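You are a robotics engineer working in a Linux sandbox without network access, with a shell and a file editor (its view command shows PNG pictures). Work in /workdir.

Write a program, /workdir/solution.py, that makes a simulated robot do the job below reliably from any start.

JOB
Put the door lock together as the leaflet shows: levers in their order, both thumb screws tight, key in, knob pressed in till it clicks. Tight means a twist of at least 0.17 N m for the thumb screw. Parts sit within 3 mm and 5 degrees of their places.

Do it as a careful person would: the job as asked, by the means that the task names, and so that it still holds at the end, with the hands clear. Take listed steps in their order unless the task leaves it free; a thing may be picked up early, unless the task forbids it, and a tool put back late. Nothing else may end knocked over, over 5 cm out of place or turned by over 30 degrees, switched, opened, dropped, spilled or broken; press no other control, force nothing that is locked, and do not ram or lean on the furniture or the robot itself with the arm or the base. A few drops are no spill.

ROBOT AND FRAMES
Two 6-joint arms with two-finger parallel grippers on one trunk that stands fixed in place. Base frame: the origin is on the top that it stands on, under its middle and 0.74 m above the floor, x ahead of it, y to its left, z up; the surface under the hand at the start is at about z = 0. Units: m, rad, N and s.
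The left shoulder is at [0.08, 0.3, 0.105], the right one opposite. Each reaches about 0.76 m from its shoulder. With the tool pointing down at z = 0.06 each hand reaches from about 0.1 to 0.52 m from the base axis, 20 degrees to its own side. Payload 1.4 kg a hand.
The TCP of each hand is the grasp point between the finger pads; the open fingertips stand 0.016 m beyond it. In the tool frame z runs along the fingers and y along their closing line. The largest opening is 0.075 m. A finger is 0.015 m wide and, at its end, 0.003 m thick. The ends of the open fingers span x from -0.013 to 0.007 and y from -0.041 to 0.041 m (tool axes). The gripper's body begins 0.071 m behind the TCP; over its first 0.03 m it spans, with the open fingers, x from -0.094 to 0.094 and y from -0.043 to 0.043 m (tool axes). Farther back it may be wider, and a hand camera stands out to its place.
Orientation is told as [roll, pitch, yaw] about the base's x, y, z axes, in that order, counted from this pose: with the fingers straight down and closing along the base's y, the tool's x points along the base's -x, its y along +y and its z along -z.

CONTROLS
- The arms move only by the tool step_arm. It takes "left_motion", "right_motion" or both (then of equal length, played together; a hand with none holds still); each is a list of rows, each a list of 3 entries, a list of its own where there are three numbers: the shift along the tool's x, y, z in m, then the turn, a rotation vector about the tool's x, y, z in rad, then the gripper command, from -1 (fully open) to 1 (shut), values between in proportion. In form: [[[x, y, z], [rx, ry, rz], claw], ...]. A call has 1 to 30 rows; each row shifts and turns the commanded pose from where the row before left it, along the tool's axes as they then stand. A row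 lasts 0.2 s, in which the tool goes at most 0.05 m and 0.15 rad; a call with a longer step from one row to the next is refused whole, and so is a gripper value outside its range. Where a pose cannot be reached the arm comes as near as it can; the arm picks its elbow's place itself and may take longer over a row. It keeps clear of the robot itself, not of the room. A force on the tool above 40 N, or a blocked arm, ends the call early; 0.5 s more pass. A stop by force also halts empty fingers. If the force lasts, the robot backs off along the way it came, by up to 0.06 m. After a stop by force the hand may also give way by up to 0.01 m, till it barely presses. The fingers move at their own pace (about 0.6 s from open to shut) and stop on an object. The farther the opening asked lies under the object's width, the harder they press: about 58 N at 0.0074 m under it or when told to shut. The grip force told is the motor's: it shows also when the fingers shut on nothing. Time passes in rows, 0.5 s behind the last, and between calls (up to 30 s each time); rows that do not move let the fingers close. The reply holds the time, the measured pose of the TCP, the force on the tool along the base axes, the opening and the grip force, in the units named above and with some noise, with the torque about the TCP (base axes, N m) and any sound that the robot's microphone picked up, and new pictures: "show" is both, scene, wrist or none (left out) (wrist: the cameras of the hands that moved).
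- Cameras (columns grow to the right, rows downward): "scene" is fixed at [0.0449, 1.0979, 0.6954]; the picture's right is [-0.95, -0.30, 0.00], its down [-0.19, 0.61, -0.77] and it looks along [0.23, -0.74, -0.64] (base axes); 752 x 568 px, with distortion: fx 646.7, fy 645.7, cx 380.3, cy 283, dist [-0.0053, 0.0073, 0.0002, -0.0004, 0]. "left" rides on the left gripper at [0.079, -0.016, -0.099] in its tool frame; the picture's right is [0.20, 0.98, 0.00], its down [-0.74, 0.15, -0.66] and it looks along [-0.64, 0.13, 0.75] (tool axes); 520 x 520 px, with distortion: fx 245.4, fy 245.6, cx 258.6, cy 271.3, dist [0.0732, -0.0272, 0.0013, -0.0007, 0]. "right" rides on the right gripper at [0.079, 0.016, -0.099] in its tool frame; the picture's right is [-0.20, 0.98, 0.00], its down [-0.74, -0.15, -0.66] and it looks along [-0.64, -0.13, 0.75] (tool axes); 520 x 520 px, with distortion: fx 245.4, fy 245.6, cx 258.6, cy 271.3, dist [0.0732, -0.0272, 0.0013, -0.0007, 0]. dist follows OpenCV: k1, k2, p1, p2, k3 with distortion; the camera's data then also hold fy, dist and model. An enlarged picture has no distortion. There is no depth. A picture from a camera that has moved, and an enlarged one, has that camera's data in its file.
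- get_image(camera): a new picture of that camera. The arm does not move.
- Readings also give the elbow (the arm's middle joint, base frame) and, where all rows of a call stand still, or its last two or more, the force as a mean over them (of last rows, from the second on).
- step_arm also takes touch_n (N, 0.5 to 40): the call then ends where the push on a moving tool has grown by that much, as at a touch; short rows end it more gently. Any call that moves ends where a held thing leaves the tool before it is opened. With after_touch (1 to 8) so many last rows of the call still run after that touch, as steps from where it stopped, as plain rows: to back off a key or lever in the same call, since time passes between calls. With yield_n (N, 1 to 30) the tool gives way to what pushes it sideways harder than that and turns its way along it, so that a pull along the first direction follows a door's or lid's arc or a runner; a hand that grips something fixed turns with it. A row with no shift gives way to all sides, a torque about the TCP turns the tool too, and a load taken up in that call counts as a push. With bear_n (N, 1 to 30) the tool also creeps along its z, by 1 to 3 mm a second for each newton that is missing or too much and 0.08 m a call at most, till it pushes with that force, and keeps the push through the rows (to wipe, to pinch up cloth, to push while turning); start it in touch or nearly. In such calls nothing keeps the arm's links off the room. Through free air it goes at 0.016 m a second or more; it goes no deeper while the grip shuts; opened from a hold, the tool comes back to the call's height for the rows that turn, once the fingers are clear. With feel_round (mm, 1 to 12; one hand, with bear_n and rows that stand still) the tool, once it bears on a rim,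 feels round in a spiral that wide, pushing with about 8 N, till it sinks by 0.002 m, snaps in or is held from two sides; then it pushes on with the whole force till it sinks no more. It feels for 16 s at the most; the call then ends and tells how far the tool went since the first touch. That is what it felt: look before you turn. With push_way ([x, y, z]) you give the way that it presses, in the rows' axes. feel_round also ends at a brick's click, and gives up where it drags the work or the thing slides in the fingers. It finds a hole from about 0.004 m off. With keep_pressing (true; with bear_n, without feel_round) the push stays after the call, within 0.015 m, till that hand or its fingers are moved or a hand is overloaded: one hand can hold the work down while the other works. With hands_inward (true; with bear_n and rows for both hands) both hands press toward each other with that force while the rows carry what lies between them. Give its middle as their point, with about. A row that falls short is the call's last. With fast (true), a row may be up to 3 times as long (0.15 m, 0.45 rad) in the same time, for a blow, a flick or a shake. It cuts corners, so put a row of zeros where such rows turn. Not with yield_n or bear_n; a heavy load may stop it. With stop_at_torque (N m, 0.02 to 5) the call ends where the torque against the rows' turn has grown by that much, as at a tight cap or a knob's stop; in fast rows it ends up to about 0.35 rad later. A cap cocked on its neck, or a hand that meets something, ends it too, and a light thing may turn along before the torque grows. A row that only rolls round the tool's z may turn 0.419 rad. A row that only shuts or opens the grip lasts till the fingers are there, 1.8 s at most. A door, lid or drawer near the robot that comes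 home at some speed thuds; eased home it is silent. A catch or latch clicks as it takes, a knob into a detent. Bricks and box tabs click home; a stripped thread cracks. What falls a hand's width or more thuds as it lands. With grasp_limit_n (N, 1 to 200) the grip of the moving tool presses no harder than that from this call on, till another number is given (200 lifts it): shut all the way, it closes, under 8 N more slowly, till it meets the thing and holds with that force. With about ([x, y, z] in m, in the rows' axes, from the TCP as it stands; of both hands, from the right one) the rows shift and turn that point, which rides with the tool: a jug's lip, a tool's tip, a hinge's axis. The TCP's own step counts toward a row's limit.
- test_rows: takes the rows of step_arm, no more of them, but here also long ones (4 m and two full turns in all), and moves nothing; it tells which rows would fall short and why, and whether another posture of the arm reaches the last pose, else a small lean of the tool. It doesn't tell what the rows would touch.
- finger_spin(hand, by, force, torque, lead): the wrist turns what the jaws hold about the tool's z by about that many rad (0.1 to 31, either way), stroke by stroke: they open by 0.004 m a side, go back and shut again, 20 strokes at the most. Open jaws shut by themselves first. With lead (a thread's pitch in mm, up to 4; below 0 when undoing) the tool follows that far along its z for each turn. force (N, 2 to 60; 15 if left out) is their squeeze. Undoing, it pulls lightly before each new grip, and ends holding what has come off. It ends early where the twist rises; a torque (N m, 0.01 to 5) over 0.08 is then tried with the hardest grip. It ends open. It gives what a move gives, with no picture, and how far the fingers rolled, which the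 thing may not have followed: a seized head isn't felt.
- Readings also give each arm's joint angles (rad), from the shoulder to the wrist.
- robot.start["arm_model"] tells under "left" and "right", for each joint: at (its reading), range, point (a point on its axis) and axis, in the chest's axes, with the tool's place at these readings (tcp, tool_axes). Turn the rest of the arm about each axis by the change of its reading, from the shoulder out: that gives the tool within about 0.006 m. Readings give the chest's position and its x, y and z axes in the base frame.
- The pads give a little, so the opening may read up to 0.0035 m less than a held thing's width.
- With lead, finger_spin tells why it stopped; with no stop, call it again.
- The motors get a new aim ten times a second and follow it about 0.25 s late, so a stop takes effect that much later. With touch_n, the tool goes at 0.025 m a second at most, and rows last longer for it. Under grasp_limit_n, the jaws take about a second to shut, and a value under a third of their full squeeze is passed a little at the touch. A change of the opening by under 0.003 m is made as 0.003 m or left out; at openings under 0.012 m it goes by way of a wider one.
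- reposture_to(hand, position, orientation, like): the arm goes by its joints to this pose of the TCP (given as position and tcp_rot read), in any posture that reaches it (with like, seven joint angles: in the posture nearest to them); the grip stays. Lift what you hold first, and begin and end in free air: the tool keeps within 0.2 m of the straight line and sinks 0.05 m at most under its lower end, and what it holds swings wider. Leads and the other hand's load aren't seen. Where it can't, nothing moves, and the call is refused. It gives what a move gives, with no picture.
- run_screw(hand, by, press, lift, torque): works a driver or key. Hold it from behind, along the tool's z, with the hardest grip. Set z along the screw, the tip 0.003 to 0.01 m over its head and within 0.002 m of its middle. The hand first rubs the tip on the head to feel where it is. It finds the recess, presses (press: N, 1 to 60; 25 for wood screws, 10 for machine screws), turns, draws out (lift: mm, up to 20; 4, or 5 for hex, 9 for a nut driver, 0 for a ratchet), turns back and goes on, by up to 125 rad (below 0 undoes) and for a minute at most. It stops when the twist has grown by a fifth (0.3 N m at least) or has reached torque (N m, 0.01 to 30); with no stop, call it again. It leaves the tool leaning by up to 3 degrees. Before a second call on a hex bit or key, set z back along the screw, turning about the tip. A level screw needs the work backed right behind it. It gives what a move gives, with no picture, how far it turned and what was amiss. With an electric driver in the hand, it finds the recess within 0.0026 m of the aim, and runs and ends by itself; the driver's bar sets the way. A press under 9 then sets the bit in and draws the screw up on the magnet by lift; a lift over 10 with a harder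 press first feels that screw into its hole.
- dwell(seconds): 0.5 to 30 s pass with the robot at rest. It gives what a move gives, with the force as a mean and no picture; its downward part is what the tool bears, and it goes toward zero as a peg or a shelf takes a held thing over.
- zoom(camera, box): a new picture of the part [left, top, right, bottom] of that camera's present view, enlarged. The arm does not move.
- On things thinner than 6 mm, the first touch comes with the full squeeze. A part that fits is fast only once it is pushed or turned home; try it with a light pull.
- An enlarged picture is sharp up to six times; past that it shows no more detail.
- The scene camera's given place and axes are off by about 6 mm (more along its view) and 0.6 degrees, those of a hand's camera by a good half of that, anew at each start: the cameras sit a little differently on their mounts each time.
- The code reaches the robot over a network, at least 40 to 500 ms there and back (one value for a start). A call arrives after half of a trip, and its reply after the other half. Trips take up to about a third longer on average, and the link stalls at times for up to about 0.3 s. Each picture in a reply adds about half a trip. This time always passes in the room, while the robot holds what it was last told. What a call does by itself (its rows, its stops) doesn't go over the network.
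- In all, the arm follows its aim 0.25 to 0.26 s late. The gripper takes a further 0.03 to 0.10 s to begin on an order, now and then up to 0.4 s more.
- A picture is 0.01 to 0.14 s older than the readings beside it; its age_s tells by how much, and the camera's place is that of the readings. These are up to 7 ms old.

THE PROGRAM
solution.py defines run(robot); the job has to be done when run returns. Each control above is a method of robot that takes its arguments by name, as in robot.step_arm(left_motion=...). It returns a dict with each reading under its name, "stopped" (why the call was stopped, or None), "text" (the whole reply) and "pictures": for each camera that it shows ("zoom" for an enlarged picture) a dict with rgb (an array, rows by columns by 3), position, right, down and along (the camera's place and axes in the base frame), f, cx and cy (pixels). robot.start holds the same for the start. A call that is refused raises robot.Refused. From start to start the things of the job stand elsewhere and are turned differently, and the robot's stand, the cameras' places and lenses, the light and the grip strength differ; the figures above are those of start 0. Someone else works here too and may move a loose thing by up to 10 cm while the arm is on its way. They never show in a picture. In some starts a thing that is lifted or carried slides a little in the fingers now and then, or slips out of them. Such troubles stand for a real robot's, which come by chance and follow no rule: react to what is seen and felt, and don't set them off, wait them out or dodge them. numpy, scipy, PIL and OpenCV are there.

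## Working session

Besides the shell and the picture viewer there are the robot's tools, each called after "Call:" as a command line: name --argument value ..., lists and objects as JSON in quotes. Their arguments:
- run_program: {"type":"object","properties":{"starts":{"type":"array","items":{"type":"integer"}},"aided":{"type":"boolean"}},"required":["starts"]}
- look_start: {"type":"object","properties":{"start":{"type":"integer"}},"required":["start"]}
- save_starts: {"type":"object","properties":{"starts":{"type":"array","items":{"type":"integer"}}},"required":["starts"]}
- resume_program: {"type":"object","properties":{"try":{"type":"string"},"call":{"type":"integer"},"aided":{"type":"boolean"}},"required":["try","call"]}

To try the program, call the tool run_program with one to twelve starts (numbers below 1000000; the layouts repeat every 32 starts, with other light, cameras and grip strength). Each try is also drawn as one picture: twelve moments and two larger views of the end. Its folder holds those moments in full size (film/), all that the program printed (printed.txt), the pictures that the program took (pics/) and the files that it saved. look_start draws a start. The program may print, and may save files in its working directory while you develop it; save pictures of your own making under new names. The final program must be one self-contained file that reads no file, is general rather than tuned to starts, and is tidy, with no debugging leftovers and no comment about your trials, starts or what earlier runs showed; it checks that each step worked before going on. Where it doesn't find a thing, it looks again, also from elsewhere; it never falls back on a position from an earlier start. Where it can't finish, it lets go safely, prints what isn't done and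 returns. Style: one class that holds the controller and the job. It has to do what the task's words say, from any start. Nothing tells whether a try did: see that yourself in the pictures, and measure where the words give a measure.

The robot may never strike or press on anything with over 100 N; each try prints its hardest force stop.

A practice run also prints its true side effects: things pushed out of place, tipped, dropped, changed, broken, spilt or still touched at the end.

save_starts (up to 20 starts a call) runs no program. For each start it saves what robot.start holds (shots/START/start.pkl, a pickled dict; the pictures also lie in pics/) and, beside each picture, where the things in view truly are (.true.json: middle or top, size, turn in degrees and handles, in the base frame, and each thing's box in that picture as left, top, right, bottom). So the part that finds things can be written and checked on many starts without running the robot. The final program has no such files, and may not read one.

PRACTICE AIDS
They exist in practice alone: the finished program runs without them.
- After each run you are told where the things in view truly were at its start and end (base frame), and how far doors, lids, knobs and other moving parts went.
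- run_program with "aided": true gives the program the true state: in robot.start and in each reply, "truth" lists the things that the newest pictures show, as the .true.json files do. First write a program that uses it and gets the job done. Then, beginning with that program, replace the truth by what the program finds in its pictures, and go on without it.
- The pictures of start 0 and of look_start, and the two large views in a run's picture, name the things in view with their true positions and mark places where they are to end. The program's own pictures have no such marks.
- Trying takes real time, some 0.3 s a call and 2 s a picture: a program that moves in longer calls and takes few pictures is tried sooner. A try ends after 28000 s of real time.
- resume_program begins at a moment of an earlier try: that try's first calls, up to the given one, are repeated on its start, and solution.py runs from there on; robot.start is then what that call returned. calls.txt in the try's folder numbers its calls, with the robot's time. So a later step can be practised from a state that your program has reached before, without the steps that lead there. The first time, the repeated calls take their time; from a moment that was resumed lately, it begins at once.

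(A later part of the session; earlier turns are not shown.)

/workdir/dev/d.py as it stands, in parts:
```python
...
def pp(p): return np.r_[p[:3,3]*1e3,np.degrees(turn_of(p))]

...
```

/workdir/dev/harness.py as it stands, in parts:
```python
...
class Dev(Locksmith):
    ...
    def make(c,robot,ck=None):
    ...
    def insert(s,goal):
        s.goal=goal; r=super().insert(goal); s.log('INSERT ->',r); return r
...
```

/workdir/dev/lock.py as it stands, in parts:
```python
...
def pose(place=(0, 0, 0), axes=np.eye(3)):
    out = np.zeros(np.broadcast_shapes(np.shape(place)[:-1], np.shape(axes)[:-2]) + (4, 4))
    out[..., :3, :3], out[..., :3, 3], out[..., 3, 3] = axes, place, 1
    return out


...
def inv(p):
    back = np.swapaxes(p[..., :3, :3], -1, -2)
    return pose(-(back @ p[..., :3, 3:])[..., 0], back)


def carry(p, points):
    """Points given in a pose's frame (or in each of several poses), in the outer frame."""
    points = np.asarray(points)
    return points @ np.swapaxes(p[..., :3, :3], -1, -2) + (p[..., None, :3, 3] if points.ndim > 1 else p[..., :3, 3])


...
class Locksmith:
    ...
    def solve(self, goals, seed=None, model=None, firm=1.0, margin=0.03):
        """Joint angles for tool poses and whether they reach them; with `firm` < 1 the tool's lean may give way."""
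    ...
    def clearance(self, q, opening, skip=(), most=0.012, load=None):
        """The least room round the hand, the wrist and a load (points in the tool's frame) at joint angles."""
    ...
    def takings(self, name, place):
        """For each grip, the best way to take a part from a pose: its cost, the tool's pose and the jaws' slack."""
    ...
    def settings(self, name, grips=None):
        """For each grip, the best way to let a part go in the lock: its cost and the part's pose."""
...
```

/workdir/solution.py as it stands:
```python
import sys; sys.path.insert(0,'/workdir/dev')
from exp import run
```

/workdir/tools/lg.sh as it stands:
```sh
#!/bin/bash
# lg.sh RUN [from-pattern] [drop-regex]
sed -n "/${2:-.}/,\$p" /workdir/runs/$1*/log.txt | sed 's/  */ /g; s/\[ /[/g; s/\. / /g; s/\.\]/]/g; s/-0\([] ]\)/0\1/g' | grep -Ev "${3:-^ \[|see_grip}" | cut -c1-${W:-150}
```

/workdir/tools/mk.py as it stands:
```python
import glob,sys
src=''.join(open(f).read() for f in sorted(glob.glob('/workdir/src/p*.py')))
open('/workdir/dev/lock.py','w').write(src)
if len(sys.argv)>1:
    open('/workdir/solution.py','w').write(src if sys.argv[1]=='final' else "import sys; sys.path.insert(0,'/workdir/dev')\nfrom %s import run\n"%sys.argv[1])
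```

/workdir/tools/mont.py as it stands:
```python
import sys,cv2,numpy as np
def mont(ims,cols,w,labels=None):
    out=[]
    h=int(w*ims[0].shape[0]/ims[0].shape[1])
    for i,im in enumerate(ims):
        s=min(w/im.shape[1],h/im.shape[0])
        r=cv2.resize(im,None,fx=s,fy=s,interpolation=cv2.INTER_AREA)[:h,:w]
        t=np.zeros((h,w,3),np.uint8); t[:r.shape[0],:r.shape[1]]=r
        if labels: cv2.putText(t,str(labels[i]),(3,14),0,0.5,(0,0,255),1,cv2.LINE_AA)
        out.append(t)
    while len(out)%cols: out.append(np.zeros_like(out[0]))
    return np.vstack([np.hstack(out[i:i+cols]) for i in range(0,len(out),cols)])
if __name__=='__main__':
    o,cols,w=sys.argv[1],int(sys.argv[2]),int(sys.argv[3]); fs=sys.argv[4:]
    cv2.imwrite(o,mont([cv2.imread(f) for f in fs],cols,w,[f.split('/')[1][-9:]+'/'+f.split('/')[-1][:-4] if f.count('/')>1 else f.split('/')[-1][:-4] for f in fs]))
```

```bash
cd /workdir && tools/lg.sh 020 | head -80; cat dev/fake.py tools/t_plan.py dev/d.py; ls runs/020_start7 runs/020_start7/ov | head -70
```

```text
PLAN latch bolt final tip [22 0 3] w 7.6+14 pick lean 0 goal lean 0 goal [24.7 26 7 0 0 0 ] 0s
 take 103 latch bolt score 0.58 n 608 [1.3 0.1 0.1] [-0.2 -0.4 -0.1]
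 take 106 latch bolt score 0.58 n 534 [0.3 0.1 0.2] [0.2 -0.2 0.1]
TAKE -> True gap 7.5
 anchor 113 True [0 -0.7 0.1]
 WATCH 117 off [-0.9 0.5 27 ] [4.5 -0.5 0.2] lock moved [-0.4 0.6 0.1] bias [2 -8.1 -9.5 -2.6 -6.5 2.1]
 dip 17 -> 11
 WATCH 120 off [-0.3 2.2 24.3] [4.5 -0.4 0.1] lock moved [0.1 0 0.3] bias [2 -5.6 -9.5 -2.7 -9.8 0.3]
 WATCH 122 off [0.4 1.5 22.4] [4 -0.6 -0.3] lock moved [0.2 -0.1 -0.3] bias [2 -5.6 -9.5 -3 -10.1 0.2]
 WATCH 124 off [0.7 1.5 22.4] [3.9 -0.6 -0.1] lock moved [-0.3 0 0 ] bias [2 -5.6 -9.5 -2.2 -9.3 0.3]
 WATCH 126 off [0.6 1.3 22.2] [4 -0.6 -0.2] lock moved [0 -0.3 0.1] bias [2 -5.6 -9.5 -1.4 -8.4 1.4]
 WATCH 128 off [0.3 1.3 22.1] [4 -0.5 0 ] lock moved [0.2 0.4 0.1] bias [2 -5.6 -9.5 -0.6 -9.1 -0.7]
 dip 27 -> 7
 WATCH 130 off [0.2 1 20.2] [3.6 -0.5 0 ] lock moved [0.4 -0.3 0.7] bias [2 -5.6 -9.5 -0.6 -9.1 -0.7]
 dip 15 -> 10
 WATCH 133 off [0.1 -0.1 11.6] [1.9 -0.4 -0.3] lock moved [-0.6 0.2 -0.3] bias [2 -5.6 -9.5 -0.6 -9.1 -0.7]
 dip 22 -> 19
 WATCH 136 off [-0.1 -0.4 4.1] [0.6 -0.3 0 ] lock moved [0.3 0.1 -0.1] bias [2 -5.6 -9.5 -0.6 -9.1 -0.7]
 dip 17 -> 7
 WATCH 139 off [0 -0.5 0.4] [-0.2 -0.3 -0.1] lock moved [-0.3 0.1 0.3] bias [2 -5.6 -9.5 -0.6 -9.1 -0.7]
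INSERT -> True
 <genexpr> 142 latch bolt score 0.59 n 441 [-0.2 -0.2 -0.3] [-1.8 0.1 -0.1]
 <genexpr> 142 latch bolt score 0.58 n 442 [-0.1 0.2 -0.7] [-1.6 0.4 0 ]
SITS latch bolt True [-0.2 -0.2 -0.3] [-1.8 0.1 -0.1]
== checkpoint latch bolt call 142 t 288 real 79
PLAN follower final tip [0 0 16.5] w 17.9+14 pick lean 0 goal lean 0 goal [-20 26 4 0 0 0] 2s
 take 144 follower score 0.54 n 331 [-0.7 -0.4 -0.8] [0.1 -0.6 -0.1]
 take 147 follower score 0.57 n 324 [0 -0.1 -0.1] [0 -0.1 0 ]
TAKE -> True gap 16.2
 anchor 154 True [-0.8 -0.1 0.5]
 WATCH 158 off [1.3 -0.9 16.7] [2.8 0.3 1.8] lock moved [1.4 0.3 -0.4] bias [2.4 -10.2 -6.2 4 -2.1 1.9]
 WATCH 160 off [0.1 1.4 16.2] [3.1 0.5 0.8] lock moved [-0.3 0 0.2] bias [2.4 -10.2 -6.2 4.2 -2.9 -1.6]
 dip 35 -> 23
 WATCH 162 off [0.3 -0.4 10.2] [1.9 0 0.6] lock moved [0.5 0.1 0.8] bias [2.4 -10.2 -6.2 4.2 -2.9 -1.6]
 dip 21 -> 5
 WATCH 165 off [0.4 -0.7 7.8] [1.7 -0.5 0.3] lock moved [0.2 -0.1 -0.3] bias [2.4 -10.2 -6.2 4.2 -2.9 -1.6]
 dip -14 -> -15
 WATCH 167 off [0.2 0.4 11.5] [2.4 -0.1 0.2] lock moved [-0.2 -0.4 -0.7] bias [2.4 -10.2 -6.2 4.2 -2.9 -1.6]
 WATCH 169 off [-0.1 0.8 11.7] [2.4 0.2 0 ] lock moved [-0.1 0.1 0 ] bias [2.4 -10.2 -6.2 4 -1.7 -2.5]
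 dip 28 -> 18
 WATCH 171 off [0 -0.6 7.4] [1.5 -0.4 0.4] lock moved [-0.1 0.5 0.7] bias [2.4 -10.2 -6.2 4 -1.7 -2.5]
 dip 21 -> 14
 WATCH 174 off [-1.1 -2.4 3.3] [0.5 1 0.3] lock moved [0.2 -0.3 0 ] bias [2.4 -10.2 -6.2 4 -1.7 -2.5]
 dip -15 -> -15
 WATCH 176 off [-0.5 -1 6.5] [1.6 -0.1 -0.1] lock moved [-0.5 0.1 -0.8] bias [2.4 -10.2 -6.2 4 -1.7 -2.5]
 WATCH 178 off [-0.3 1.4 7.4] [2.2 -0.3 -0.2] lock moved [0 0 0] bias [2.4 -10.2 -6.2 6 -2.4 -1 ]
 WATCH 180 off [-0.3 0.9 7.6] [2 -0.6 0.1] lock moved [0.2 0 0 ] bias [2.4 -10.2 -6.2 5.3 -2.9 0 ]
 dip 30 -> 19
 WATCH 182 off [-0.6 -0.7 3 ] [1 -0.3 0.1] lock moved [-0.2 0.2 0.8] bias [2.4 -10.2 -6.2 5.3 -2.9 0 ]
 dip 22 -> 7
 WATCH 185 off [0.2 -0.6 0.6] [1.1 -0.6 0 ] lock moved [-0.1 0 0.2] bias [2.4 -10.2 -6.2 5.3 -2.9 0 ]
INSERT -> True
 <genexpr> 188 follower score 0.56 n 320 [0 -0.1 -0.8] [0.9 0.4 -0.8]
 <genexpr> 188 follower score 0.57 n 325 [-0.1 0.6 -1 ] [-0.1 0.9 -0.9]
SITS follower True [0 -0.3 -0.4] [0.9 0.3 -0.9]
== checkpoint follower call 188 t 352 real 169
"""a kinematic stand-in for the robot, for dry runs"""
import pickle,numpy as np,lock as L,json,glob
from types import SimpleNamespace as NS
class Fake:
    Refused=Exception
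    def __init__(s,n):
        s.start=pickle.load(open(f'/workdir/shots/{n}/start.pkl','rb')); T=[]
        for f in glob.glob(f'/workdir/shots/{n}/**/*true.json',recursive=True):
            d=json.load(open(f)); T+=d if isinstance(d,list) else d.get('things',[])
        s.start['truth']=T; s.k=L.Locksmith(s); s.q=s.k.q; s.T=s.k.chain(s.q)[0]; s.rows=0; s.calls=0; s.gap=.075
    def step_arm(s,left_motion,**k):
        assert 1<=len(left_motion)<=30
        for a,b,c in left_motion:
            assert np.linalg.norm(a)<=.05 and np.linalg.norm(b)<=.15,(a,b)
            s.T=s.T@L.pose(a,L.turn(b)); s.q=s.k.solve(s.T,s.q,s.k.chain,margin=0)[0]; s.rows+=1; s.gap=(1-c)/2*.075
        s.calls+=1
        return {'left_joint angles':list(np.insert(s.q,2,0)),'left_finger_gap':s.gap,'stopped':None}
    def zoom(s,camera,box):
        p=dict(s.start['pictures']['left']); c=s.T@s.k.mount; p.update(position=c[:3,3],right=c[:3,0],down=c[:3,1],along=c[:3,2])
        return {'pictures':{'zoom':p}}
import sys; sys.path.insert(0,'/workdir/dev')
from d import *
t=time.time(); D=survey(int(sys.argv[1])); s=D.s; s.bounds.pop('unseen'); print('init',time.time()-t)
C=[v for v in D.views if v.tag=='close']
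for V in zip(C[::2],C[1::2]):
    v=V[0]; name=NAMES[v.thing['name']]; c=carry(D.W,v.thing['centre']); s.gap=v.gap
    if name in s.things: name='second screw'
    f=s.identify(V,np.r_[c[:2],.01],[name])[0]; s.things[name]=s.parts[name].shape,f.pose
pickle.dump({n:p for n,(_,p) in s.things.items()},open('/workdir/view/things%s.pkl'%sys.argv[1],'wb'))
for n,p in s.parts.items():
    t=time.time(); P=s.plan(n); g=P.goal@P.grip
    print(n,len(p.grips),P.final,'tip',carry(P.grip,TIP*Z)*1e3,'w %.1f'%(P.width*1e3),'pick z',P.tool[:3,2],'goal z',g[:3,2],'x',g[:3,0],'drop %.1f entry %.0f t %.1f'%((P.goal[2,3]-p.seat[2,3])*1e3,s.entry(n,P.goal)*1e3,time.time()-t))
    s.things[n]=p.shape,p.seat; s.seated.append(n)
import sys,pickle,glob,time; sys.path.insert(0,'/workdir/dev'); sys.path.insert(0,'/workdir/tools')
from lock import *
from mont import mont
np.set_printoptions(precision=2,suppress=True,linewidth=200)
def draw(view,items=(),others=(),scale=1,gamma=1.0,crop=None,rad=10):
    im=(255*(view.rgb[...,::-1]/255.)**gamma).astype(np.uint8)
    im=cv2.resize(im,None,fx=scale,fy=scale,interpolation=cv2.INTER_CUBIC); allp=[]
    items=list(items)
    for k,(sh,p) in enumerate(items):
        pts,_=outline(sh,p,view.pose[:3,3],list(others)+[it for j,it in enumerate(items) if j!=k and not it[0].members])
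        if not len(pts): continue
        px,d=project(view,pts); px=((px+.5)*scale-.5)[d>.01]
        if k==0: allp=px
        for x,y in px:
            if abs(x)<1e4 and abs(y)<1e4: cv2.circle(im,(int(x*16),int(y*16)),rad,[(0,0,255),(0,255,0),(255,0,255),(255,255,0)][k%4],-1,cv2.LINE_AA,4)
    if crop and len(allp):
        c=(allp.min(0)+allp.max(0))/2; h=int((allp.max(0)-allp.min(0)).max()/2+crop); im=cv2.getRectSubPix(im,(2*h,2*h),tuple(c))
    return im
def ortho(view,place,xr,yr,z,res=8,grid=10,gamma=1.0):
    xs=np.arange(xr[0],xr[1],1/res); ys=np.arange(yr[1],yr[0],-1/res)
    P=np.stack([*np.meshgrid(xs,ys),np.full((len(ys),len(xs)),z)],-1)*MM
    im=cv2.remap(view.rgb[...,::-1].copy(),project(view,carry(place,P))[0].astype(np.float32),None,cv2.INTER_CUBIC)
    im=(255*(im/255.)**gamma).astype(np.uint8); o=im.copy()
    if not grid: return im
    for x in range(int(np.ceil(xr[0]/grid))*grid,xr[1],grid):
        u=int((x-xr[0])*res); cv2.line(o,(u,0),(u,9999),(0,255,255),1); cv2.putText(im,str(x),(u+1,10),0,.4,(0,0,255),1);cv2.putText(o,str(x),(u+1,10),0,.4,(0,0,255),1)
    for y in range(int(np.ceil(yr[0]/grid))*grid,yr[1],grid):
        v=int((yr[1]-y)*res); cv2.line(o,(0,v),(9999,v),(0,255,255),1); cv2.putText(im,str(y),(0,v-1),0,.4,(0,0,255),1);cv2.putText(o,str(y),(0,v-1),0,.4,(0,0,255),1)
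    return cv2.addWeighted(im,.75,o,.25,0)
def save(im,n='m'): cv2.imwrite('/workdir/view/%s.jpg'%n,im,[cv2.IMWRITE_JPEG_QUALITY,88])
def pp(p): return np.r_[p[:3,3]*1e3,np.degrees(turn_of(p))]

NAMES={'latch bolt':'latch bolt','spindle follower':'follower','coil spring':'spring','dead bolt':'dead bolt','brass lock lever':'brass lever','copper lock lever':'copper lever','blued lock lever':'blue lever','lock cover':'cover','door key':'key','thumb screw':'first screw','door knob':'knob'}
_S=[]
def smith(start):
    import copy
    s=Locksmith.__new__(Locksmith)
    import lock
    if not _S: _S.append((lock_parts(),board_shapes(),[finger_shape(1),finger_shape(-1)]))
    a,b,c=lock.lock_parts,lock.board_shapes,lock.finger_shape
    lock.lock_parts=lambda:_S[0][0]; lock.finger_shape=lambda k:_S[0][2][k<0]
    s.__init__(NS(start=start)); lock.lock_parts,lock.finger_shape=a,c
    return s
def survey(start):
    f=sorted(glob.glob('/workdir/runs/*_start%d/survey.pkl'%start))[-1]; D=NS(**pickle.load(open(f,'rb')))
    s=smith(D.start); s.stand,s.flaws,s.sightings,s.mount_seen=D.stand,D.flaws,[x if len(x)==5 else (*x[:3],s.case.middle,x[3]) for x in D.sightings],D.mount_seen
    s.fixed=[(b,np.eye(4)) for b in [s.case]+_S[0][1]]
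    s.bounds['leaflet'] = block(-570, -25, 0, 200, 0, 300), pose((0, 0.168, TABLE), tipped(-27, 0))
    s.bounds['shoulder'] = block(-45, 45, -45, 45, 0, 150), s.stand @ pose(s.points[0] * (1, 1, 0))
    s.bounds['foot'] = block(-38, 38, -102, 102, 0, 22), s.bounds['shoulder'][1]
    D.s=s; D.views=[]
    for o in D.out:
        v=make_view(o['pic']); v.raw=v.pose; v.q=o['q']; v.way=o['way']; v.tag=o['tag']; v.thing=o.get('thing'); v.gap=o['gap']
        v.pose=o['pose'] if o['tag']=='cal' or o.get('anchored') else s.arm(v.q,v.way)[0]@s.lens(); D.views.append(v)
    D.true=[(NAMES[n],carry(D.W,t['centre']),t) for n,ts in D.truth.items() if n in NAMES for t in ts]
    return D
runs/020_start7:
calls.txt
ck_follower.pkl
ck_latch_bolt.pkl
film
film.png
log.txt
ov
pics
printed.txt
solution.py

runs/020_start7/ov:
0103_take.jpg
0106_take.jpg
0114_see_grip.jpg
0117_watch.jpg
0120_watch.jpg
0122_watch.jpg
0124_watch.jpg
0126_watch.jpg
0128_watch.jpg
0130_watch.jpg
0133_watch.jpg
0136_watch.jpg
0139_watch.jpg
0142_<genexpr>.jpg
0144_take.jpg
0147_take.jpg
0155_see_grip.jpg
0158_watch.jpg
0160_watch.jpg
0162_watch.jpg
0165_watch.jpg
0167_watch.jpg
0169_watch.jpg
0171_watch.jpg
0174_watch.jpg
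0176_watch.jpg
0178_watch.jpg
0180_watch.jpg
0182_watch.jpg
0185_watch.jpg
0188_<genexpr>.jpg
```

```bash
cd /workdir && cat > dev/ck.py <<'E'
from harness import *
class Nul:
    Refused=Exception
    def __init__(s): s.start={}
def load(ck):
    os.chdir('/workdir/view')
    s=Dev.make(Nul(),ck); s.log=print; return s
E
cat > tools/t5.py <<'E'
import sys; sys.path.insert(0,'/workdir/dev')
from ck import *
s=load('/workdir/runs/020_start7/ck_follower.pkl')
for n,(sh,p) in s.things.items(): print(n,pp(p))
p=s.things['spring'][1]
t,tools,sl=s.takings('spring',p); print(np.sort(t)[:10], np.isfinite(t).sum(), len(t))
c,g=s.settings('spring'); print(np.sort(c)[:10],np.isfinite(c).sum())
print(carry(inv(s.stand),p[:3,3]))
E
python tools/t5.py; cat runs/020_start7/printed.txt | tail; python - <<'E'
import json,glob
for f in glob.glob('/workdir/shots/7/**/*scene*true.json',recursive=True):
    d=json.load(open(f))
    for t in (d if isinstance(d,list) else d['things']): print(t['name'],t.get('centre'),t.get('size'),t.get('turn'))
E
```

```text
first screw [-308.8  -46.3   -0.2    0.1   -0.8   17. ]
knob [-320.7  -29.2    7.2  -98.4   26.3  133.4]
cover [215.6  94.7  12.6  -0.5  -0.    0.1]
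blue lever [187.4 -74.6   9.4   0.    0.    0.2]
second screw [-171.2 -111.4    0.4   -0.7    0.   -10.4]
brass lever [186.1 -19.6   8.9  -1.   -0.   -0.1]
copper lever [ 186.9 -129.8    9.4    0.6   -0.     0.2]
spring [  -4.9  176.2   -8.9  101.9    4.3 -133. ]
key [  54.3 -123.7    0.8    0.9   -2.3   -0.7]
dead bolt [-283.1 -157.4    0.8    0.8   -0.3   14.9]
latch bolt [24.5 25.5  6.7 -1.8  0.1 -0.1]
follower [-20.   25.9   3.5   0.9   0.3  -0.9]
[inf inf inf inf inf inf inf inf inf inf] 0 80
[2.4 2.4 2.5 2.5 3.1 3.1 3.3 3.3 3.3 3.3] 28
[0.5 0.3 0. ]
  File "/workdir/dev/lock.py", line 1466, in fit_part
    plan = self.plan(name)
  File "/workdir/dev/harness.py", line 57, in plan
    t=time.time(); P=super().plan(name); g=P.goal@P.grip
                     ~~~~~~~~~~~~^^^^^^
  File "/workdir/dev/lock.py", line 1292, in plan
    raise Stuck(f'the {name} lies where the hand cannot take it')
lock.Stuck: the spring lies where the hand cannot take it

['latch bolt', 'follower'] 188 171.09093737602234
latch bolt [0.435, 0.495, 0.022] [0.135, 0.042, 0.019] None
spindle follower [0.378, 0.406, 0.026] [0.026, 0.028, 0.028] None
coil spring [0.505, 0.267, 0.006] [0.026, 0.011, 0.011] None
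dead bolt [0.173, 0.532, 0.022] [0.125, 0.024, 0.019] None
brass lock lever [0.31, 0.064, 0.023] [0.1, 0.022, 0.004] None
copper lock lever [0.2, 0.064, 0.023] [0.1, 0.022, 0.004] None
blued lock lever [0.255, 0.064, 0.023] [0.1, 0.022, 0.004] None
lock cover [0.425, 0.035, 0.03] [0.152, 0.104, 0.018] None
door key [0.205, 0.198, 0.05] [0.029, 0.006, 0.075] None
thumb screw [0.284, 0.557, 0.025] [0.023, 0.023, 0.025] None
thumb screw [0.219, 0.421, 0.025] [0.023, 0.023, 0.025] None
door knob [0.317, 0.607, 0.027] [0.046, 0.046, 0.084] None
lock case [0.33, 0.25, 0.026] [0.152, 0.104, 0.027] None
lock parts board [0.33, 0.25, 0.026] [0.8, 0.33, 0.052] None
door lock leaflet [0.61, 0.516, 0.133] [0.42, 0.193, 0.265] None
striped cloth [0.626, -0.116, 0.026] None None
```

```bash
cd /workdir && cat >> tools/t5.py <<'E'
part=s.parts['spring']; print(p[:3,2], carry(p,part.shape.middle))
tools=((p@part.turns)[:,None]@part.grips).reshape(-1,4,4)
live=(tools[:,2,2]<-.25)&(abs(tools[:,2,1])<.45)&(tools[:,2,3]>TABLE); print(live.sum())
T=tools[live]; q,r=s.solve(T,margin=.06); a,h=s.solve(pose(.025*Z)@T,q); print(r.sum(),(r&h).sum())
for op in (.025,.017):
  c=s.clearance(q[r&h],op,['spring'],.005); print(np.sort(c)[::-1][:5]*1e3)
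  b=s.bounds.pop('leaflet'); c=s.clearance(q[r&h],op,['spring'],.005); print('no leaflet',np.sort(c)[::-1][:5]*1e3); s.bounds['leaflet']=b
E
python tools/t5.py | tail -7; grep -n "spring" runs/019_start7/log.txt; ls runs/019_start7/ov
```

```text
[-0.9 -0.2  0.3] [-0.   0.2 -0. ]
952
592 574
[-0.9 -0.9 -1.1 -1.1 -1.1]
no leaflet [-0.3 -0.3 -0.3 -0.3 -0.5]
[-0.8 -0.8 -0.8 -0.8 -0.9]
no leaflet [-0.4 -0.4 -0.5 -0.5 -0.5]
64:  id 64 [('dead bolt', 0.19), ('copper lever', 0.13), ('spring', 0.12)]
89:  id 89 [('spring', 0.31), ('key', 0.03)]
90:examine [-21.8 171.7] -> [('spring', array([  -5.,  176.,   -9.,  102.,    4., -133.]))] 14s
0034_id0.jpg
0034_id1.jpg
0040_id0.jpg
0040_id1.jpg
0046_id0.jpg
0046_id1.jpg
0052_id0.jpg
0052_id1.jpg
0058_id0.jpg
0058_id1.jpg
0064_id0.jpg
0064_id1.jpg
0071_id0.jpg
0071_id1.jpg
0077_id0.jpg
0077_id1.jpg
0083_id0.jpg
0083_id1.jpg
0089_id0.jpg
0089_id1.jpg
0095_id0.jpg
0095_id1.jpg
0101_id0.jpg
0101_id1.jpg
0103_take.jpg
0106_take.jpg
0114_see_grip.jpg
0115_watch.jpg
0118_watch.jpg
0120_watch.jpg
0122_watch.jpg
0124_watch.jpg
0126_watch.jpg
0128_watch.jpg
0130_watch.jpg
0132_watch.jpg
0134_watch.jpg
0136_watch.jpg
0138_watch.jpg
0140_watch.jpg
0142_watch.jpg
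0144_watch.jpg
0146_watch.jpg
0148_watch.jpg
0150_watch.jpg
0152_watch.jpg
0154_watch.jpg
0156_watch.jpg
0158_watch.jpg
0160_watch.jpg
0162_watch.jpg
0164_watch.jpg
0166_watch.jpg
0168_watch.jpg
0170_watch.jpg
0172_watch.jpg
0174_watch.jpg
0178_sits.jpg
```

```bash
cd /workdir && python tools/mont.py view/m.jpg 2 700 runs/019_start7/ov/0089_id0.jpg runs/019_start7/ov/0089_id1.jpg
```

```text
(no output)
```

View /workdir/view/m.jpg

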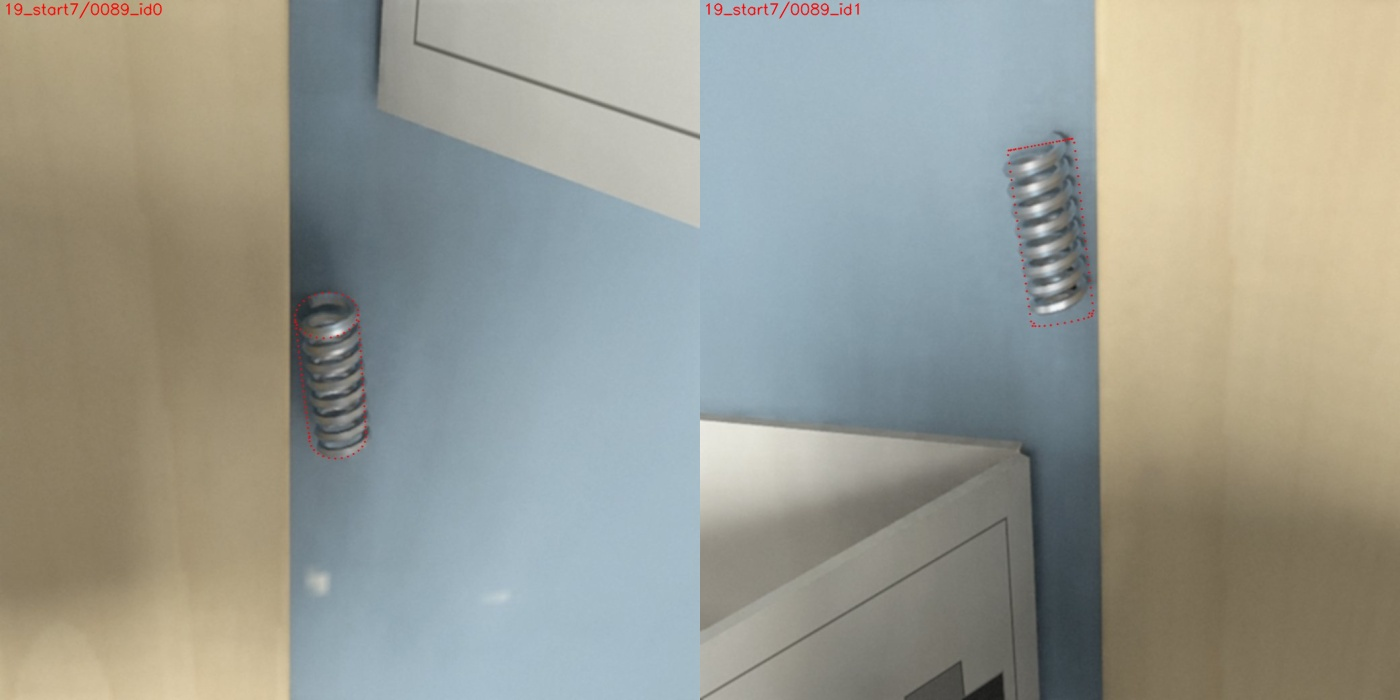

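```bash
cd /workdir && echo '{"ck":"/workdir/runs/020_start7/ck_follower.pkl","parts":["dead bolt","brass lever","copper lever","blue lever","cover"]}' > dev/cfg.json && python tools/mk.py exp && cat view/summ.txt | head -40
```

```text
0 L [0.3972, 0.2942, 0.1141] [-0.01, 0.012, 0.002] R [0.3983, -0.2944, 0.1216] cam [0.0449 1.0979 0.6954] 646.7 (568, 752, 3) 245.4 (520, 520, 3) [0.0001, -0.0001, 0.1051]
1 L [0.1863, 0.6296, 0.1107] [0.003, 0.009, 0.016] R [0.3987, -0.2953, 0.1224] cam [-0.1407 -0.5605  0.7634] 717.0 (568, 752, 3) 245.4 (520, 520, 3) [-0.0001, -0.0001, 0.105]
2 L [0.1859, 0.6295, 0.109] [0.003, 0.011, 0.019] R [0.3982, -0.2949, 0.1216] cam [-0.0946 -0.2856  1.0382] 741.7 (568, 752, 3) 245.4 (520, 520, 3) [0.0002, 0.0001, 0.105]
3 L [0.3977, 0.2941, 0.1139] [-0.01, 0.01, 0.004] R [0.3986, -0.2944, 0.1219] cam [-0.5701  0.9983  1.0607] 750.6 (568, 752, 3) 245.4 (520, 520, 3) [0.0002, -0.0, 0.1049]
4 L [0.3976, 0.2942, 0.1144] [-0.011, 0.01, 0.003] R [0.3982, -0.2949, 0.1218] cam [-0.0382  1.3034  0.9327] 750.6 (568, 752, 3) 245.4 (520, 520, 3) [0.0001, -0.0, 0.105]
5 L [0.3979, 0.2934, 0.1145] [-0.012, 0.01, 0.004] R [0.3983, -0.2951, 0.122] cam [-0.0463  0.3959  1.1517] 580.9 (568, 752, 3) 245.4 (520, 520, 3) [-0.0001, 0.0, 0.105]
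6 L [0.1862, 0.6296, 0.1018] [0.004, 0.009, 0.015] R [0.3978, -0.2945, 0.1212] cam [-0.163  -0.2437  1.0256] 743.2 (568, 752, 3) 245.4 (520, 520, 3) [-0.0, 0.0001, 0.105]
7 L [0.3977, 0.2943, 0.1095] [-0.014, 0.007, 0.005] R [0.3979, -0.2949, 0.1215] cam [-0.2283  1.207   0.9874] 750.6 (568, 752, 3) 245.4 (520, 520, 3) [-0.0001, 0.0002, 0.1049]
8 L [0.3976, 0.2943, 0.1135] [-0.011, 0.011, 0.002] R [0.3982, -0.2946, 0.1218] cam [-0.5547  1.0547  0.9759] 750.6 (568, 752, 3) 245.4 (520, 520, 3) [0.0001, 0.0002, 0.105]
9 L [0.3978, 0.2941, 0.1148] [-0.012, 0.011, 0.005] R [0.3981, -0.2946, 0.1221] cam [-0.0266  0.9079  0.7996] 663.7 (568, 752, 3) 245.4 (520, 520, 3) [-0.0001, 0.0, 0.105]
10 L [0.3973, 0.2943, 0.1143] [-0.011, 0.014, 0.003] R [0.3986, -0.2952, 0.1217] cam [-0.073   1.2868  0.9531] 750.6 (568, 752, 3) 245.4 (520, 520, 3) [-0.0002, 0.0001, 0.1051]
11 L [0.1863, 0.63, 0.1088] [0.005, 0.009, 0.019] R [0.3977, -0.2942, 0.1221] cam [-0.0512 -0.4217  0.9707] 750.6 (568, 752, 3) 245.4 (520, 520, 3) [0.0, 0.0001, 0.105]
12 L [0.3977, 0.2945, 0.1137] [-0.01, 0.011, 0.005] R [0.3986, -0.2941, 0.1217] cam [-0.2272  0.7412  0.9529] 654.3 (568, 752, 3) 245.4 (520, 520, 3) [0.0001, 0.0002, 0.105]
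13 L [0.3971, 0.2948, 0.1102] [-0.012, 0.01, 0.005] R [0.3984, -0.2938, 0.1217] cam [-0.0097  1.3911  0.8658] 750.6 (568, 752, 3) 245.4 (520, 520, 3) [-0.0, -0.0, 0.1051]
14 L [0.3971, 0.2944, 0.1149] [-0.012, 0.012, 0.003] R [0.3977, -0.2942, 0.1224] cam [0.0183 0.957  0.8238] 684.5 (568, 752, 3) 245.4 (520, 520, 3) [-0.0, 0.0001, 0.1051]
15 L [0.3978, 0.2938, 0.1136] [-0.014, 0.012, 0.004] R [0.3984, -0.2945, 0.1218] cam [-0.0848  0.8795  0.8227] 661.6 (568, 752, 3) 245.4 (520, 520, 3) [-0.0001, -0.0001, 0.105]
16 L [0.3974, 0.2942, 0.1107] [-0.01, 0.014, 0.005] R [0.3991, -0.2948, 0.1213] cam [-0.3902  0.9264  1.1962] 750.6 (568, 752, 3) 245.4 (520, 520, 3) [0.0002, 0.0001, 0.105]
17 L [0.398, 0.2938, 0.1158] [-0.012, 0.01, 0.005] R [0.3981, -0.2949, 0.1231] cam [-0.0867 -0.4672  0.9002] 750.6 (568, 752, 3) 245.4 (520, 520, 3) [-0.0001, 0.0, 0.1049]
18 L [0.3974, 0.2944, 0.1145] [-0.01, 0.01, 0.005] R [0.3977, -0.2944, 0.1216] cam [-0.2814  1.2006  0.9942] 750.6 (568, 752, 3) 245.4 (520, 520, 3) [0.0, -0.0, 0.105]
19 L [0.3973, 0.2943, 0.1142] [-0.012, 0.012, 0.005] R [0.3983, -0.2953, 0.1217] cam [-0.2341  1.1071  1.0955] 750.6 (568, 752, 3) 245.4 (520, 520, 3) [-0.0, -0.0001, 0.105]
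20 L [0.1863, 0.6292, 0.1099] [0.004, 0.009, 0.016] R [0.3976, -0.2944, 0.1223] cam [-0.2371 -0.5062  0.763 ] 750.6 (568, 752, 3) 245.4 (520, 520, 3) [-0.0001, 0.0002, 0.1051]
21 L [0.3978, 0.2938, 0.1147] [-0.01, 0.011, 0.005] R [0.3987, -0.2949, 0.1217] cam [-0.0759  1.0502  0.7205] 644.8 (568, 752, 3) 245.4 (520, 520, 3) [-0.0001, 0.0, 0.105]
22 L [0.1865, 0.63, 0.1116] [0.004, 0.007, 0.016] R [0.3981, -0.2951, 0.124] cam [-0.0739 -0.4939  0.8292] 692.0 (568, 752, 3) 245.4 (520, 520, 3) [-0.0, -0.0001, 0.105]
23 L [0.3972, 0.2942, 0.1141] [-0.012, 0.014, 0.005] R [0.3984, -0.2948, 0.1219] cam [-0.5448  1.1195  0.9778] 750.6 (568, 752, 3) 245.4 (520, 520, 3) [-0.0001, 0.0002, 0.105]
24 L [0.3979, 0.2946, 0.1144] [-0.009, 0.013, 0.007] R [0.3977, -0.2943, 0.1222] cam [0.0629 0.9909 0.8224] 729.7 (568, 752, 3) 245.4 (520, 520, 3) [-0.0, 0.0, 0.105]
25 L [0.3975, 0.2939, 0.1079] [-0.01, 0.01, 0.005] R [0.3987, -0.2947, 0.1212] cam [0.0653 1.1084 0.7182] 648.0 (568, 752, 3) 245.4 (520, 520, 3) [0.0, 0.0001, 0.105]
26 L [0.3981, 0.2934, 0.1133] [-0.012, 0.009, 0.004] R [0.399, -0.2956, 0.1222] cam [-0.1583  1.0264  0.7541] 660.7 (568, 752, 3) 245.4 (520, 520, 3) [-0.0, 0.0001, 0.1049]
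27 L [0.1859, 0.6291, 0.1093] [0.004, 0.01, 0.018] R [0.398, -0.2967, 0.1224] cam [-0.2456 -0.4807  0.7285] 710.0 (568, 752, 3) 245.4 (520, 520, 3) [0.0001, 0.0001, 0.1051]
28 L [0.3984, 0.294, 0.11] [-0.011, 0.009, 0.002] R [0.3986, -0.2946, 0.1221] cam [0.1336 0.9474 0.8458] 613.2 (568, 752, 3) 245.4 (520, 520, 3) [-0.0001, 0.0001, 0.105]
29 L [0.3974, 0.2943, 0.1206] [-0.011, 0.012, 0.005] R [0.3973, -0.2947, 0.1265] cam [-0.2376  1.333   1.4314] 750.6 (568, 752, 3) 245.4 (520, 520, 3) [-0.0, -0.0001, 0.1048]
30 L [0.3982, 0.2943, 0.1142] [-0.011, 0.01, 0.002] R [0.3974, -0.2947, 0.1223] cam [-0.2338  0.7159  0.9719] 678.1 (568, 752, 3) 245.4 (520, 520, 3) [0.0001, 0.0001, 0.1049]
31 L [0.398, 0.2937, 0.1177] [-0.014, 0.012, 0.006] R [0.3985, -0.2946, 0.1243] cam [0.044  0.9953 0.8702] 656.7 (568, 752, 3) 245.4 (520, 520, 3) [0.0, -0.0002, 0.1051]
latch bolt 32
    0 [0.148, 0.466, 0.018] [0.135, 0.042, 0.019] -70.0 12 [0.0, 0.036]
    1 [0.205, 0.369, 0.018] [0.135, 0.042, 0.019] -96.0 27 [-0.004, 0.039]
    2 [0.465, 0.637, 0.022] [0.135, 0.042, 0.019] 95.0 0 [0.012, 0.031]
    3 [0.179, 0.366, 0.022] [0.135, 0.042, 0.019] -91.0 0 [0.012, 0.031]
    4 [0.435, 0.495, 0.022] [0.135, 0.042, 0.019] -90.0 0 [0.012, 0.031]
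    5 [0.424, 0.49, 0.022] [0.135, 0.042, 0.019] -60.0 0 [0.012, 0.031]
    6 [0.441, 0.377, 0.022] [0.135, 0.042, 0.019] 75.0 0 [0.012, 0.031]
```

Call:
resume_program --try "020_start7" --call 188

```text
start 7: the program ran to its end; ended at 515 s after 115 calls; force stops 0; side effects: none; picture: runs/021_start7/film.png
truly, at the start (base frame, m): latch bolt middle [0.435, 0.495, 0.022], turned -90.0 degrees; spindle follower middle [0.378, 0.406, 0.026], turned -109.0 degrees; coil spring middle [0.505, 0.267, 0.006], turned -81.0 degrees; dead bolt middle [0.173, 0.532, 0.022], turned -75.0 degrees; brass lock lever middle [0.31, 0.064, 0.023], turned -90.0 degrees; copper lock lever middle [0.2, 0.064, 0.023], turned -90.0 degrees; blued lock lever middle [0.255, 0.064, 0.023], turned -90.0 degrees; lock cover middle [0.425, 0.035, 0.03], turned -90.0 degrees; door key middle [0.205, 0.198, 0.05], turned -90.0 degrees; thumb screw middle [0.284, 0.557, 0.025], turned 174.0 degrees; thumb screw middle [0.219, 0.421, 0.025], turned 55.0 degrees; door knob middle [0.317, 0.607, 0.027], turned -112.0 degrees; lock case middle [0.33, 0.25, 0.026], turned -90.0 degrees; lock parts board middle [0.33, 0.25, 0.026], turned -90.0 degrees; door lock leaflet middle [0.61, 0.516, 0.133], turned -91.0 degrees; striped cloth middle [0.626, -0.116, 0.026], its own corners [[0.558, -0.107, 0.001], [0.621, -0.235, 0.001], [0.604, -0.209, 0.057], [0.653, 0.046, 0.001]], 18% lying open
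truly, at the end (base frame, m): latch bolt middle [0.356, 0.226, 0.029], turned -90.0 degrees; spindle follower middle [0.355, 0.274, 0.03], turned -92.0 degrees; coil spring middle [0.505, 0.267, 0.006], turned -81.0 degrees; dead bolt middle [0.308, 0.223, 0.029], turned -90.0 degrees; brass lock lever middle [0.309, 0.265, 0.025], turned -90.0 degrees; copper lock lever middle [0.308, 0.265, 0.03], turned -90.0 degrees; blued lock lever middle [0.255, 0.064, 0.023], turned -90.0 degrees; lock cover middle [0.425, 0.035, 0.03], turned -90.0 degrees; door key middle [0.205, 0.198, 0.05], turned -90.0 degrees; thumb screw middle [0.284, 0.557, 0.025], turned 174.0 degrees; thumb screw middle [0.219, 0.421, 0.025], turned 55.0 degrees; door knob middle [0.317, 0.607, 0.027], turned -112.0 degrees; lock case middle [0.33, 0.25, 0.026], turned -90.0 degrees; lock parts board middle [0.33, 0.25, 0.026], turned -90.0 degrees; striped cloth middle [0.626, -0.116, 0.026], its own corners [[0.558, -0.107, 0.001], [0.621, -0.235, 0.001], [0.604, -0.209, 0.057], [0.653, 0.046, 0.001]], 18% lying open; door lock leaflet middle [0.61, 0.516, 0.133], turned -91.0 degrees
Traceback (most recent call last):
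  File "/workdir/dev/exp.py", line 8, in run
    s.fit_part(name); s.keep(name)
    ~~~~~~~~~~^^^^^^
  File "/workdir/dev/lock.py", line 1478, in fit_part
    raise Stuck(f'the {name} would not go into its place')
lock.Stuck: the copper lever would not go into its place

['latch bolt', 'follower', 'dead bolt', 'brass lever'] 303 232.56207585334778
```

```bash
cd /workdir && tools/lg.sh 021 | sed 's/ bias.*//' | head -90
```

```text
PLAN dead bolt final tip [43.7 0.5 8.5] w 37.2+14 pick lean 10 goal lean 9 goal [26.7 -22 7 0 0 0 ] 1s
 take 190 dead bolt score 0.57 n 493 [0.5 -0.3 0.4] [-0.6 -0.2 -0.1]
 take 193 dead bolt score 0.59 n 469 [-0.5 0.6 -1.1] [0.4 0.9 0.6]
TAKE -> True gap 37.4
 anchor 200 True [0.1 0.2 -0.5]
 WATCH 204 off [1.1 -1.3 25.8] [3.9 -2.2 -0.4] lock moved [-0.2 0.1 0.2]
 dip 16 -> 12
 WATCH 207 off [0.1 1.1 23.6] [4.3 -1.7 0.1] lock moved [0.7 -0.2 0.5]
 WATCH 209 off [0.1 0.9 23.4] [4.1 -1.7 0 ] lock moved [0 -0.1 0 ]
 WATCH 211 off [0.9 1.6 22.7] [4.1 -1.9 -0.1] lock moved [-0.2 0 0 ]
 WATCH 213 off [0.3 0.9 22.8] [3.8 -1.8 0 ] lock moved [0.1 -0.1 0.1]
 dip 35 -> 31
 WATCH 215 off [-0.1 -0.2 14.9] [2.4 -1.1 0 ] lock moved [0.3 0 0.1]
 dip 26 -> 21
 WATCH 218 off [-0.3 -0.4 9.2] [1.4 -0.6 0.1] lock moved [0.2 0.1 0 ]
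 dip 19 -> 19
 WATCH 221 off [-0.3 -0.2 1.8] [0.2 -0.1 0 ] lock moved [-0.2 0.1 0 ]
 dip 17 -> 7
 WATCH 224 off [-0.1 -0.2 0.7] [-0.1 -0.2 0 ] lock moved [0 0 -0.3]
INSERT -> True
 <genexpr> 227 dead bolt score 0.67 n 466 [0.3 -0.5 1.3] [0.5 -0.6 -0.4]
 <genexpr> 227 dead bolt score 0.67 n 466 [0.4 -0.3 0.6] [0.6 -0.5 -0.4]
SITS dead bolt True [0.3 -0.5 1.3] [0.5 -0.7 -0.4]
== checkpoint dead bolt call 227 t 407 real 74
PLAN brass lever final tip [-18 0 -1.5] w 22.0+14 pick lean 1 goal lean 0 goal [-14 -22 10.9 0 0 0 ] 1s
 take 229 brass lever score 0.55 n 508 [-0.3 -0.4 -0.3] [3.8 0.4 0.2]
 take 232 brass lever score 0.57 n 435 [0.9 0.7 -1.1] [-1.4 -1 -0.1]
TAKE -> True gap 21.2
 anchor 239 True [0.4 -0.5 0 ]
 WATCH 243 off [-1.1 0.6 22.3] [5.2 -0.6 -0.1] lock moved [0.2 0.4 -0.1]
 dip 17 -> 12
 WATCH 246 off [0 2.3 19.7] [5.3 -0.7 0.1] lock moved [-0.1 -0.1 0.2]
 WATCH 248 off [0.2 2.5 18.2] [4.9 -1 0 ] lock moved [-0.1 0.2 -0.1]
 WATCH 250 off [-0.3 2 17.5] [4.5 -0.9 0.1] lock moved [0.5 -0.2 -0.2]
 WATCH 252 off [0.1 0.7 17.6] [4.3 -1 -0.1] lock moved [-0.1 0.3 0.4]
 dip 31 -> 33
 WATCH 254 off [0.2 -0.3 10.6] [2.8 -0.7 0 ] lock moved [0.2 -0.1 -0.1]
 dip 30 -> 30
 WATCH 257 off [0.2 -0.4 3.1] [1.5 -0.4 0 ] lock moved [-0.3 0 0 ]
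 dip 19 -> 6
 WATCH 260 off [0.1 0.9 1.9] [1.4 -0.3 0.2] lock moved [-0.1 0.3 0.4]
INSERT -> True
 <genexpr> 263 brass lever score 0.67 n 354 [-0.4 1.1 0.1] [0 0 0.5]
 <genexpr> 263 brass lever score 0.65 n 446 [-1.1 0.3 -0.8] [3.1 0.9 0.3]
SITS brass lever True [-0.4 1.1 0.1] [0 0 0.5]
== checkpoint brass lever call 263 t 460 real 144
PLAN copper lever final tip [-18 0 -1.5] w 22.0+14 pick lean 1 goal lean 0 goal [-14 -22 15.3 0 0 0 ] 0s
 take 265 copper lever score 0.57 n 505 [-0.6 0.1 -1.4] [3.3 -0.2 -0.1]
 take 268 copper lever score 0.57 n 416 [0.1 -0.1 0.3] [-5.1 0.1 -0.2]
TAKE -> True gap 21.2
 anchor 275 True [1.2 -0.4 0 ]
 WATCH 279 off [-1 -0.2 18.5] [3.6 -0.2 -0.2] lock moved [-0.2 0.4 0.2]
 dip 21 -> 15
 WATCH 282 off [0.6 1.7 15.4] [3.5 -1.1 -0.2] lock moved [0.4 -0.2 0.3]
 WATCH 284 off [0.6 2.3 13.8] [3.1 -0.7 0 ] lock moved [-0.5 0.2 -0.2]
 WATCH 286 off [0.4 2.7 13.8] [3.2 -0.6 0.1] lock moved [0.3 0.2 0 ]
 WATCH 288 off [-0.1 2.2 13.9] [3.1 -0.5 0.2] lock moved [-0.2 0 0.1]
 WATCH 290 off [-0.4 1.6 14.1] [2.8 -0.4 0.2] lock moved [-0.1 0 0 ]
 WATCH 292 off [0 1 14] [2.8 -0.5 0.1] lock moved [0.1 -0.2 -0.1]
 dip 33 -> 25
 WATCH 294 off [-0.1 -0.5 8.8] [1.5 -0.3 0.1] lock moved [-0.4 0.2 0.5]
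 dip 17 -> 16
 WATCH 297 off [-0.1 -0.5 3.3] [0.6 0 -0.1] lock moved [0.7 0.1 -0.1]
 dip 22 -> 3
 WATCH 300 off [0 -0.1 1.9] [0.4 0 -0.1] lock moved [-0.4 0.2 0.2]
INSERT -> True
 <genexpr> 303 copper lever score 0.58 n 476 [-1.6 0.2 2.4] [3.9 1.3 0.6]
 <genexpr> 303 copper lever score 0.58 n 478 [-1.8 0.3 0.8] [3.5 1.5 0.7]
SITS copper lever False [-1.6 0.2 2.4] [3.9 1.3 0.6]
```

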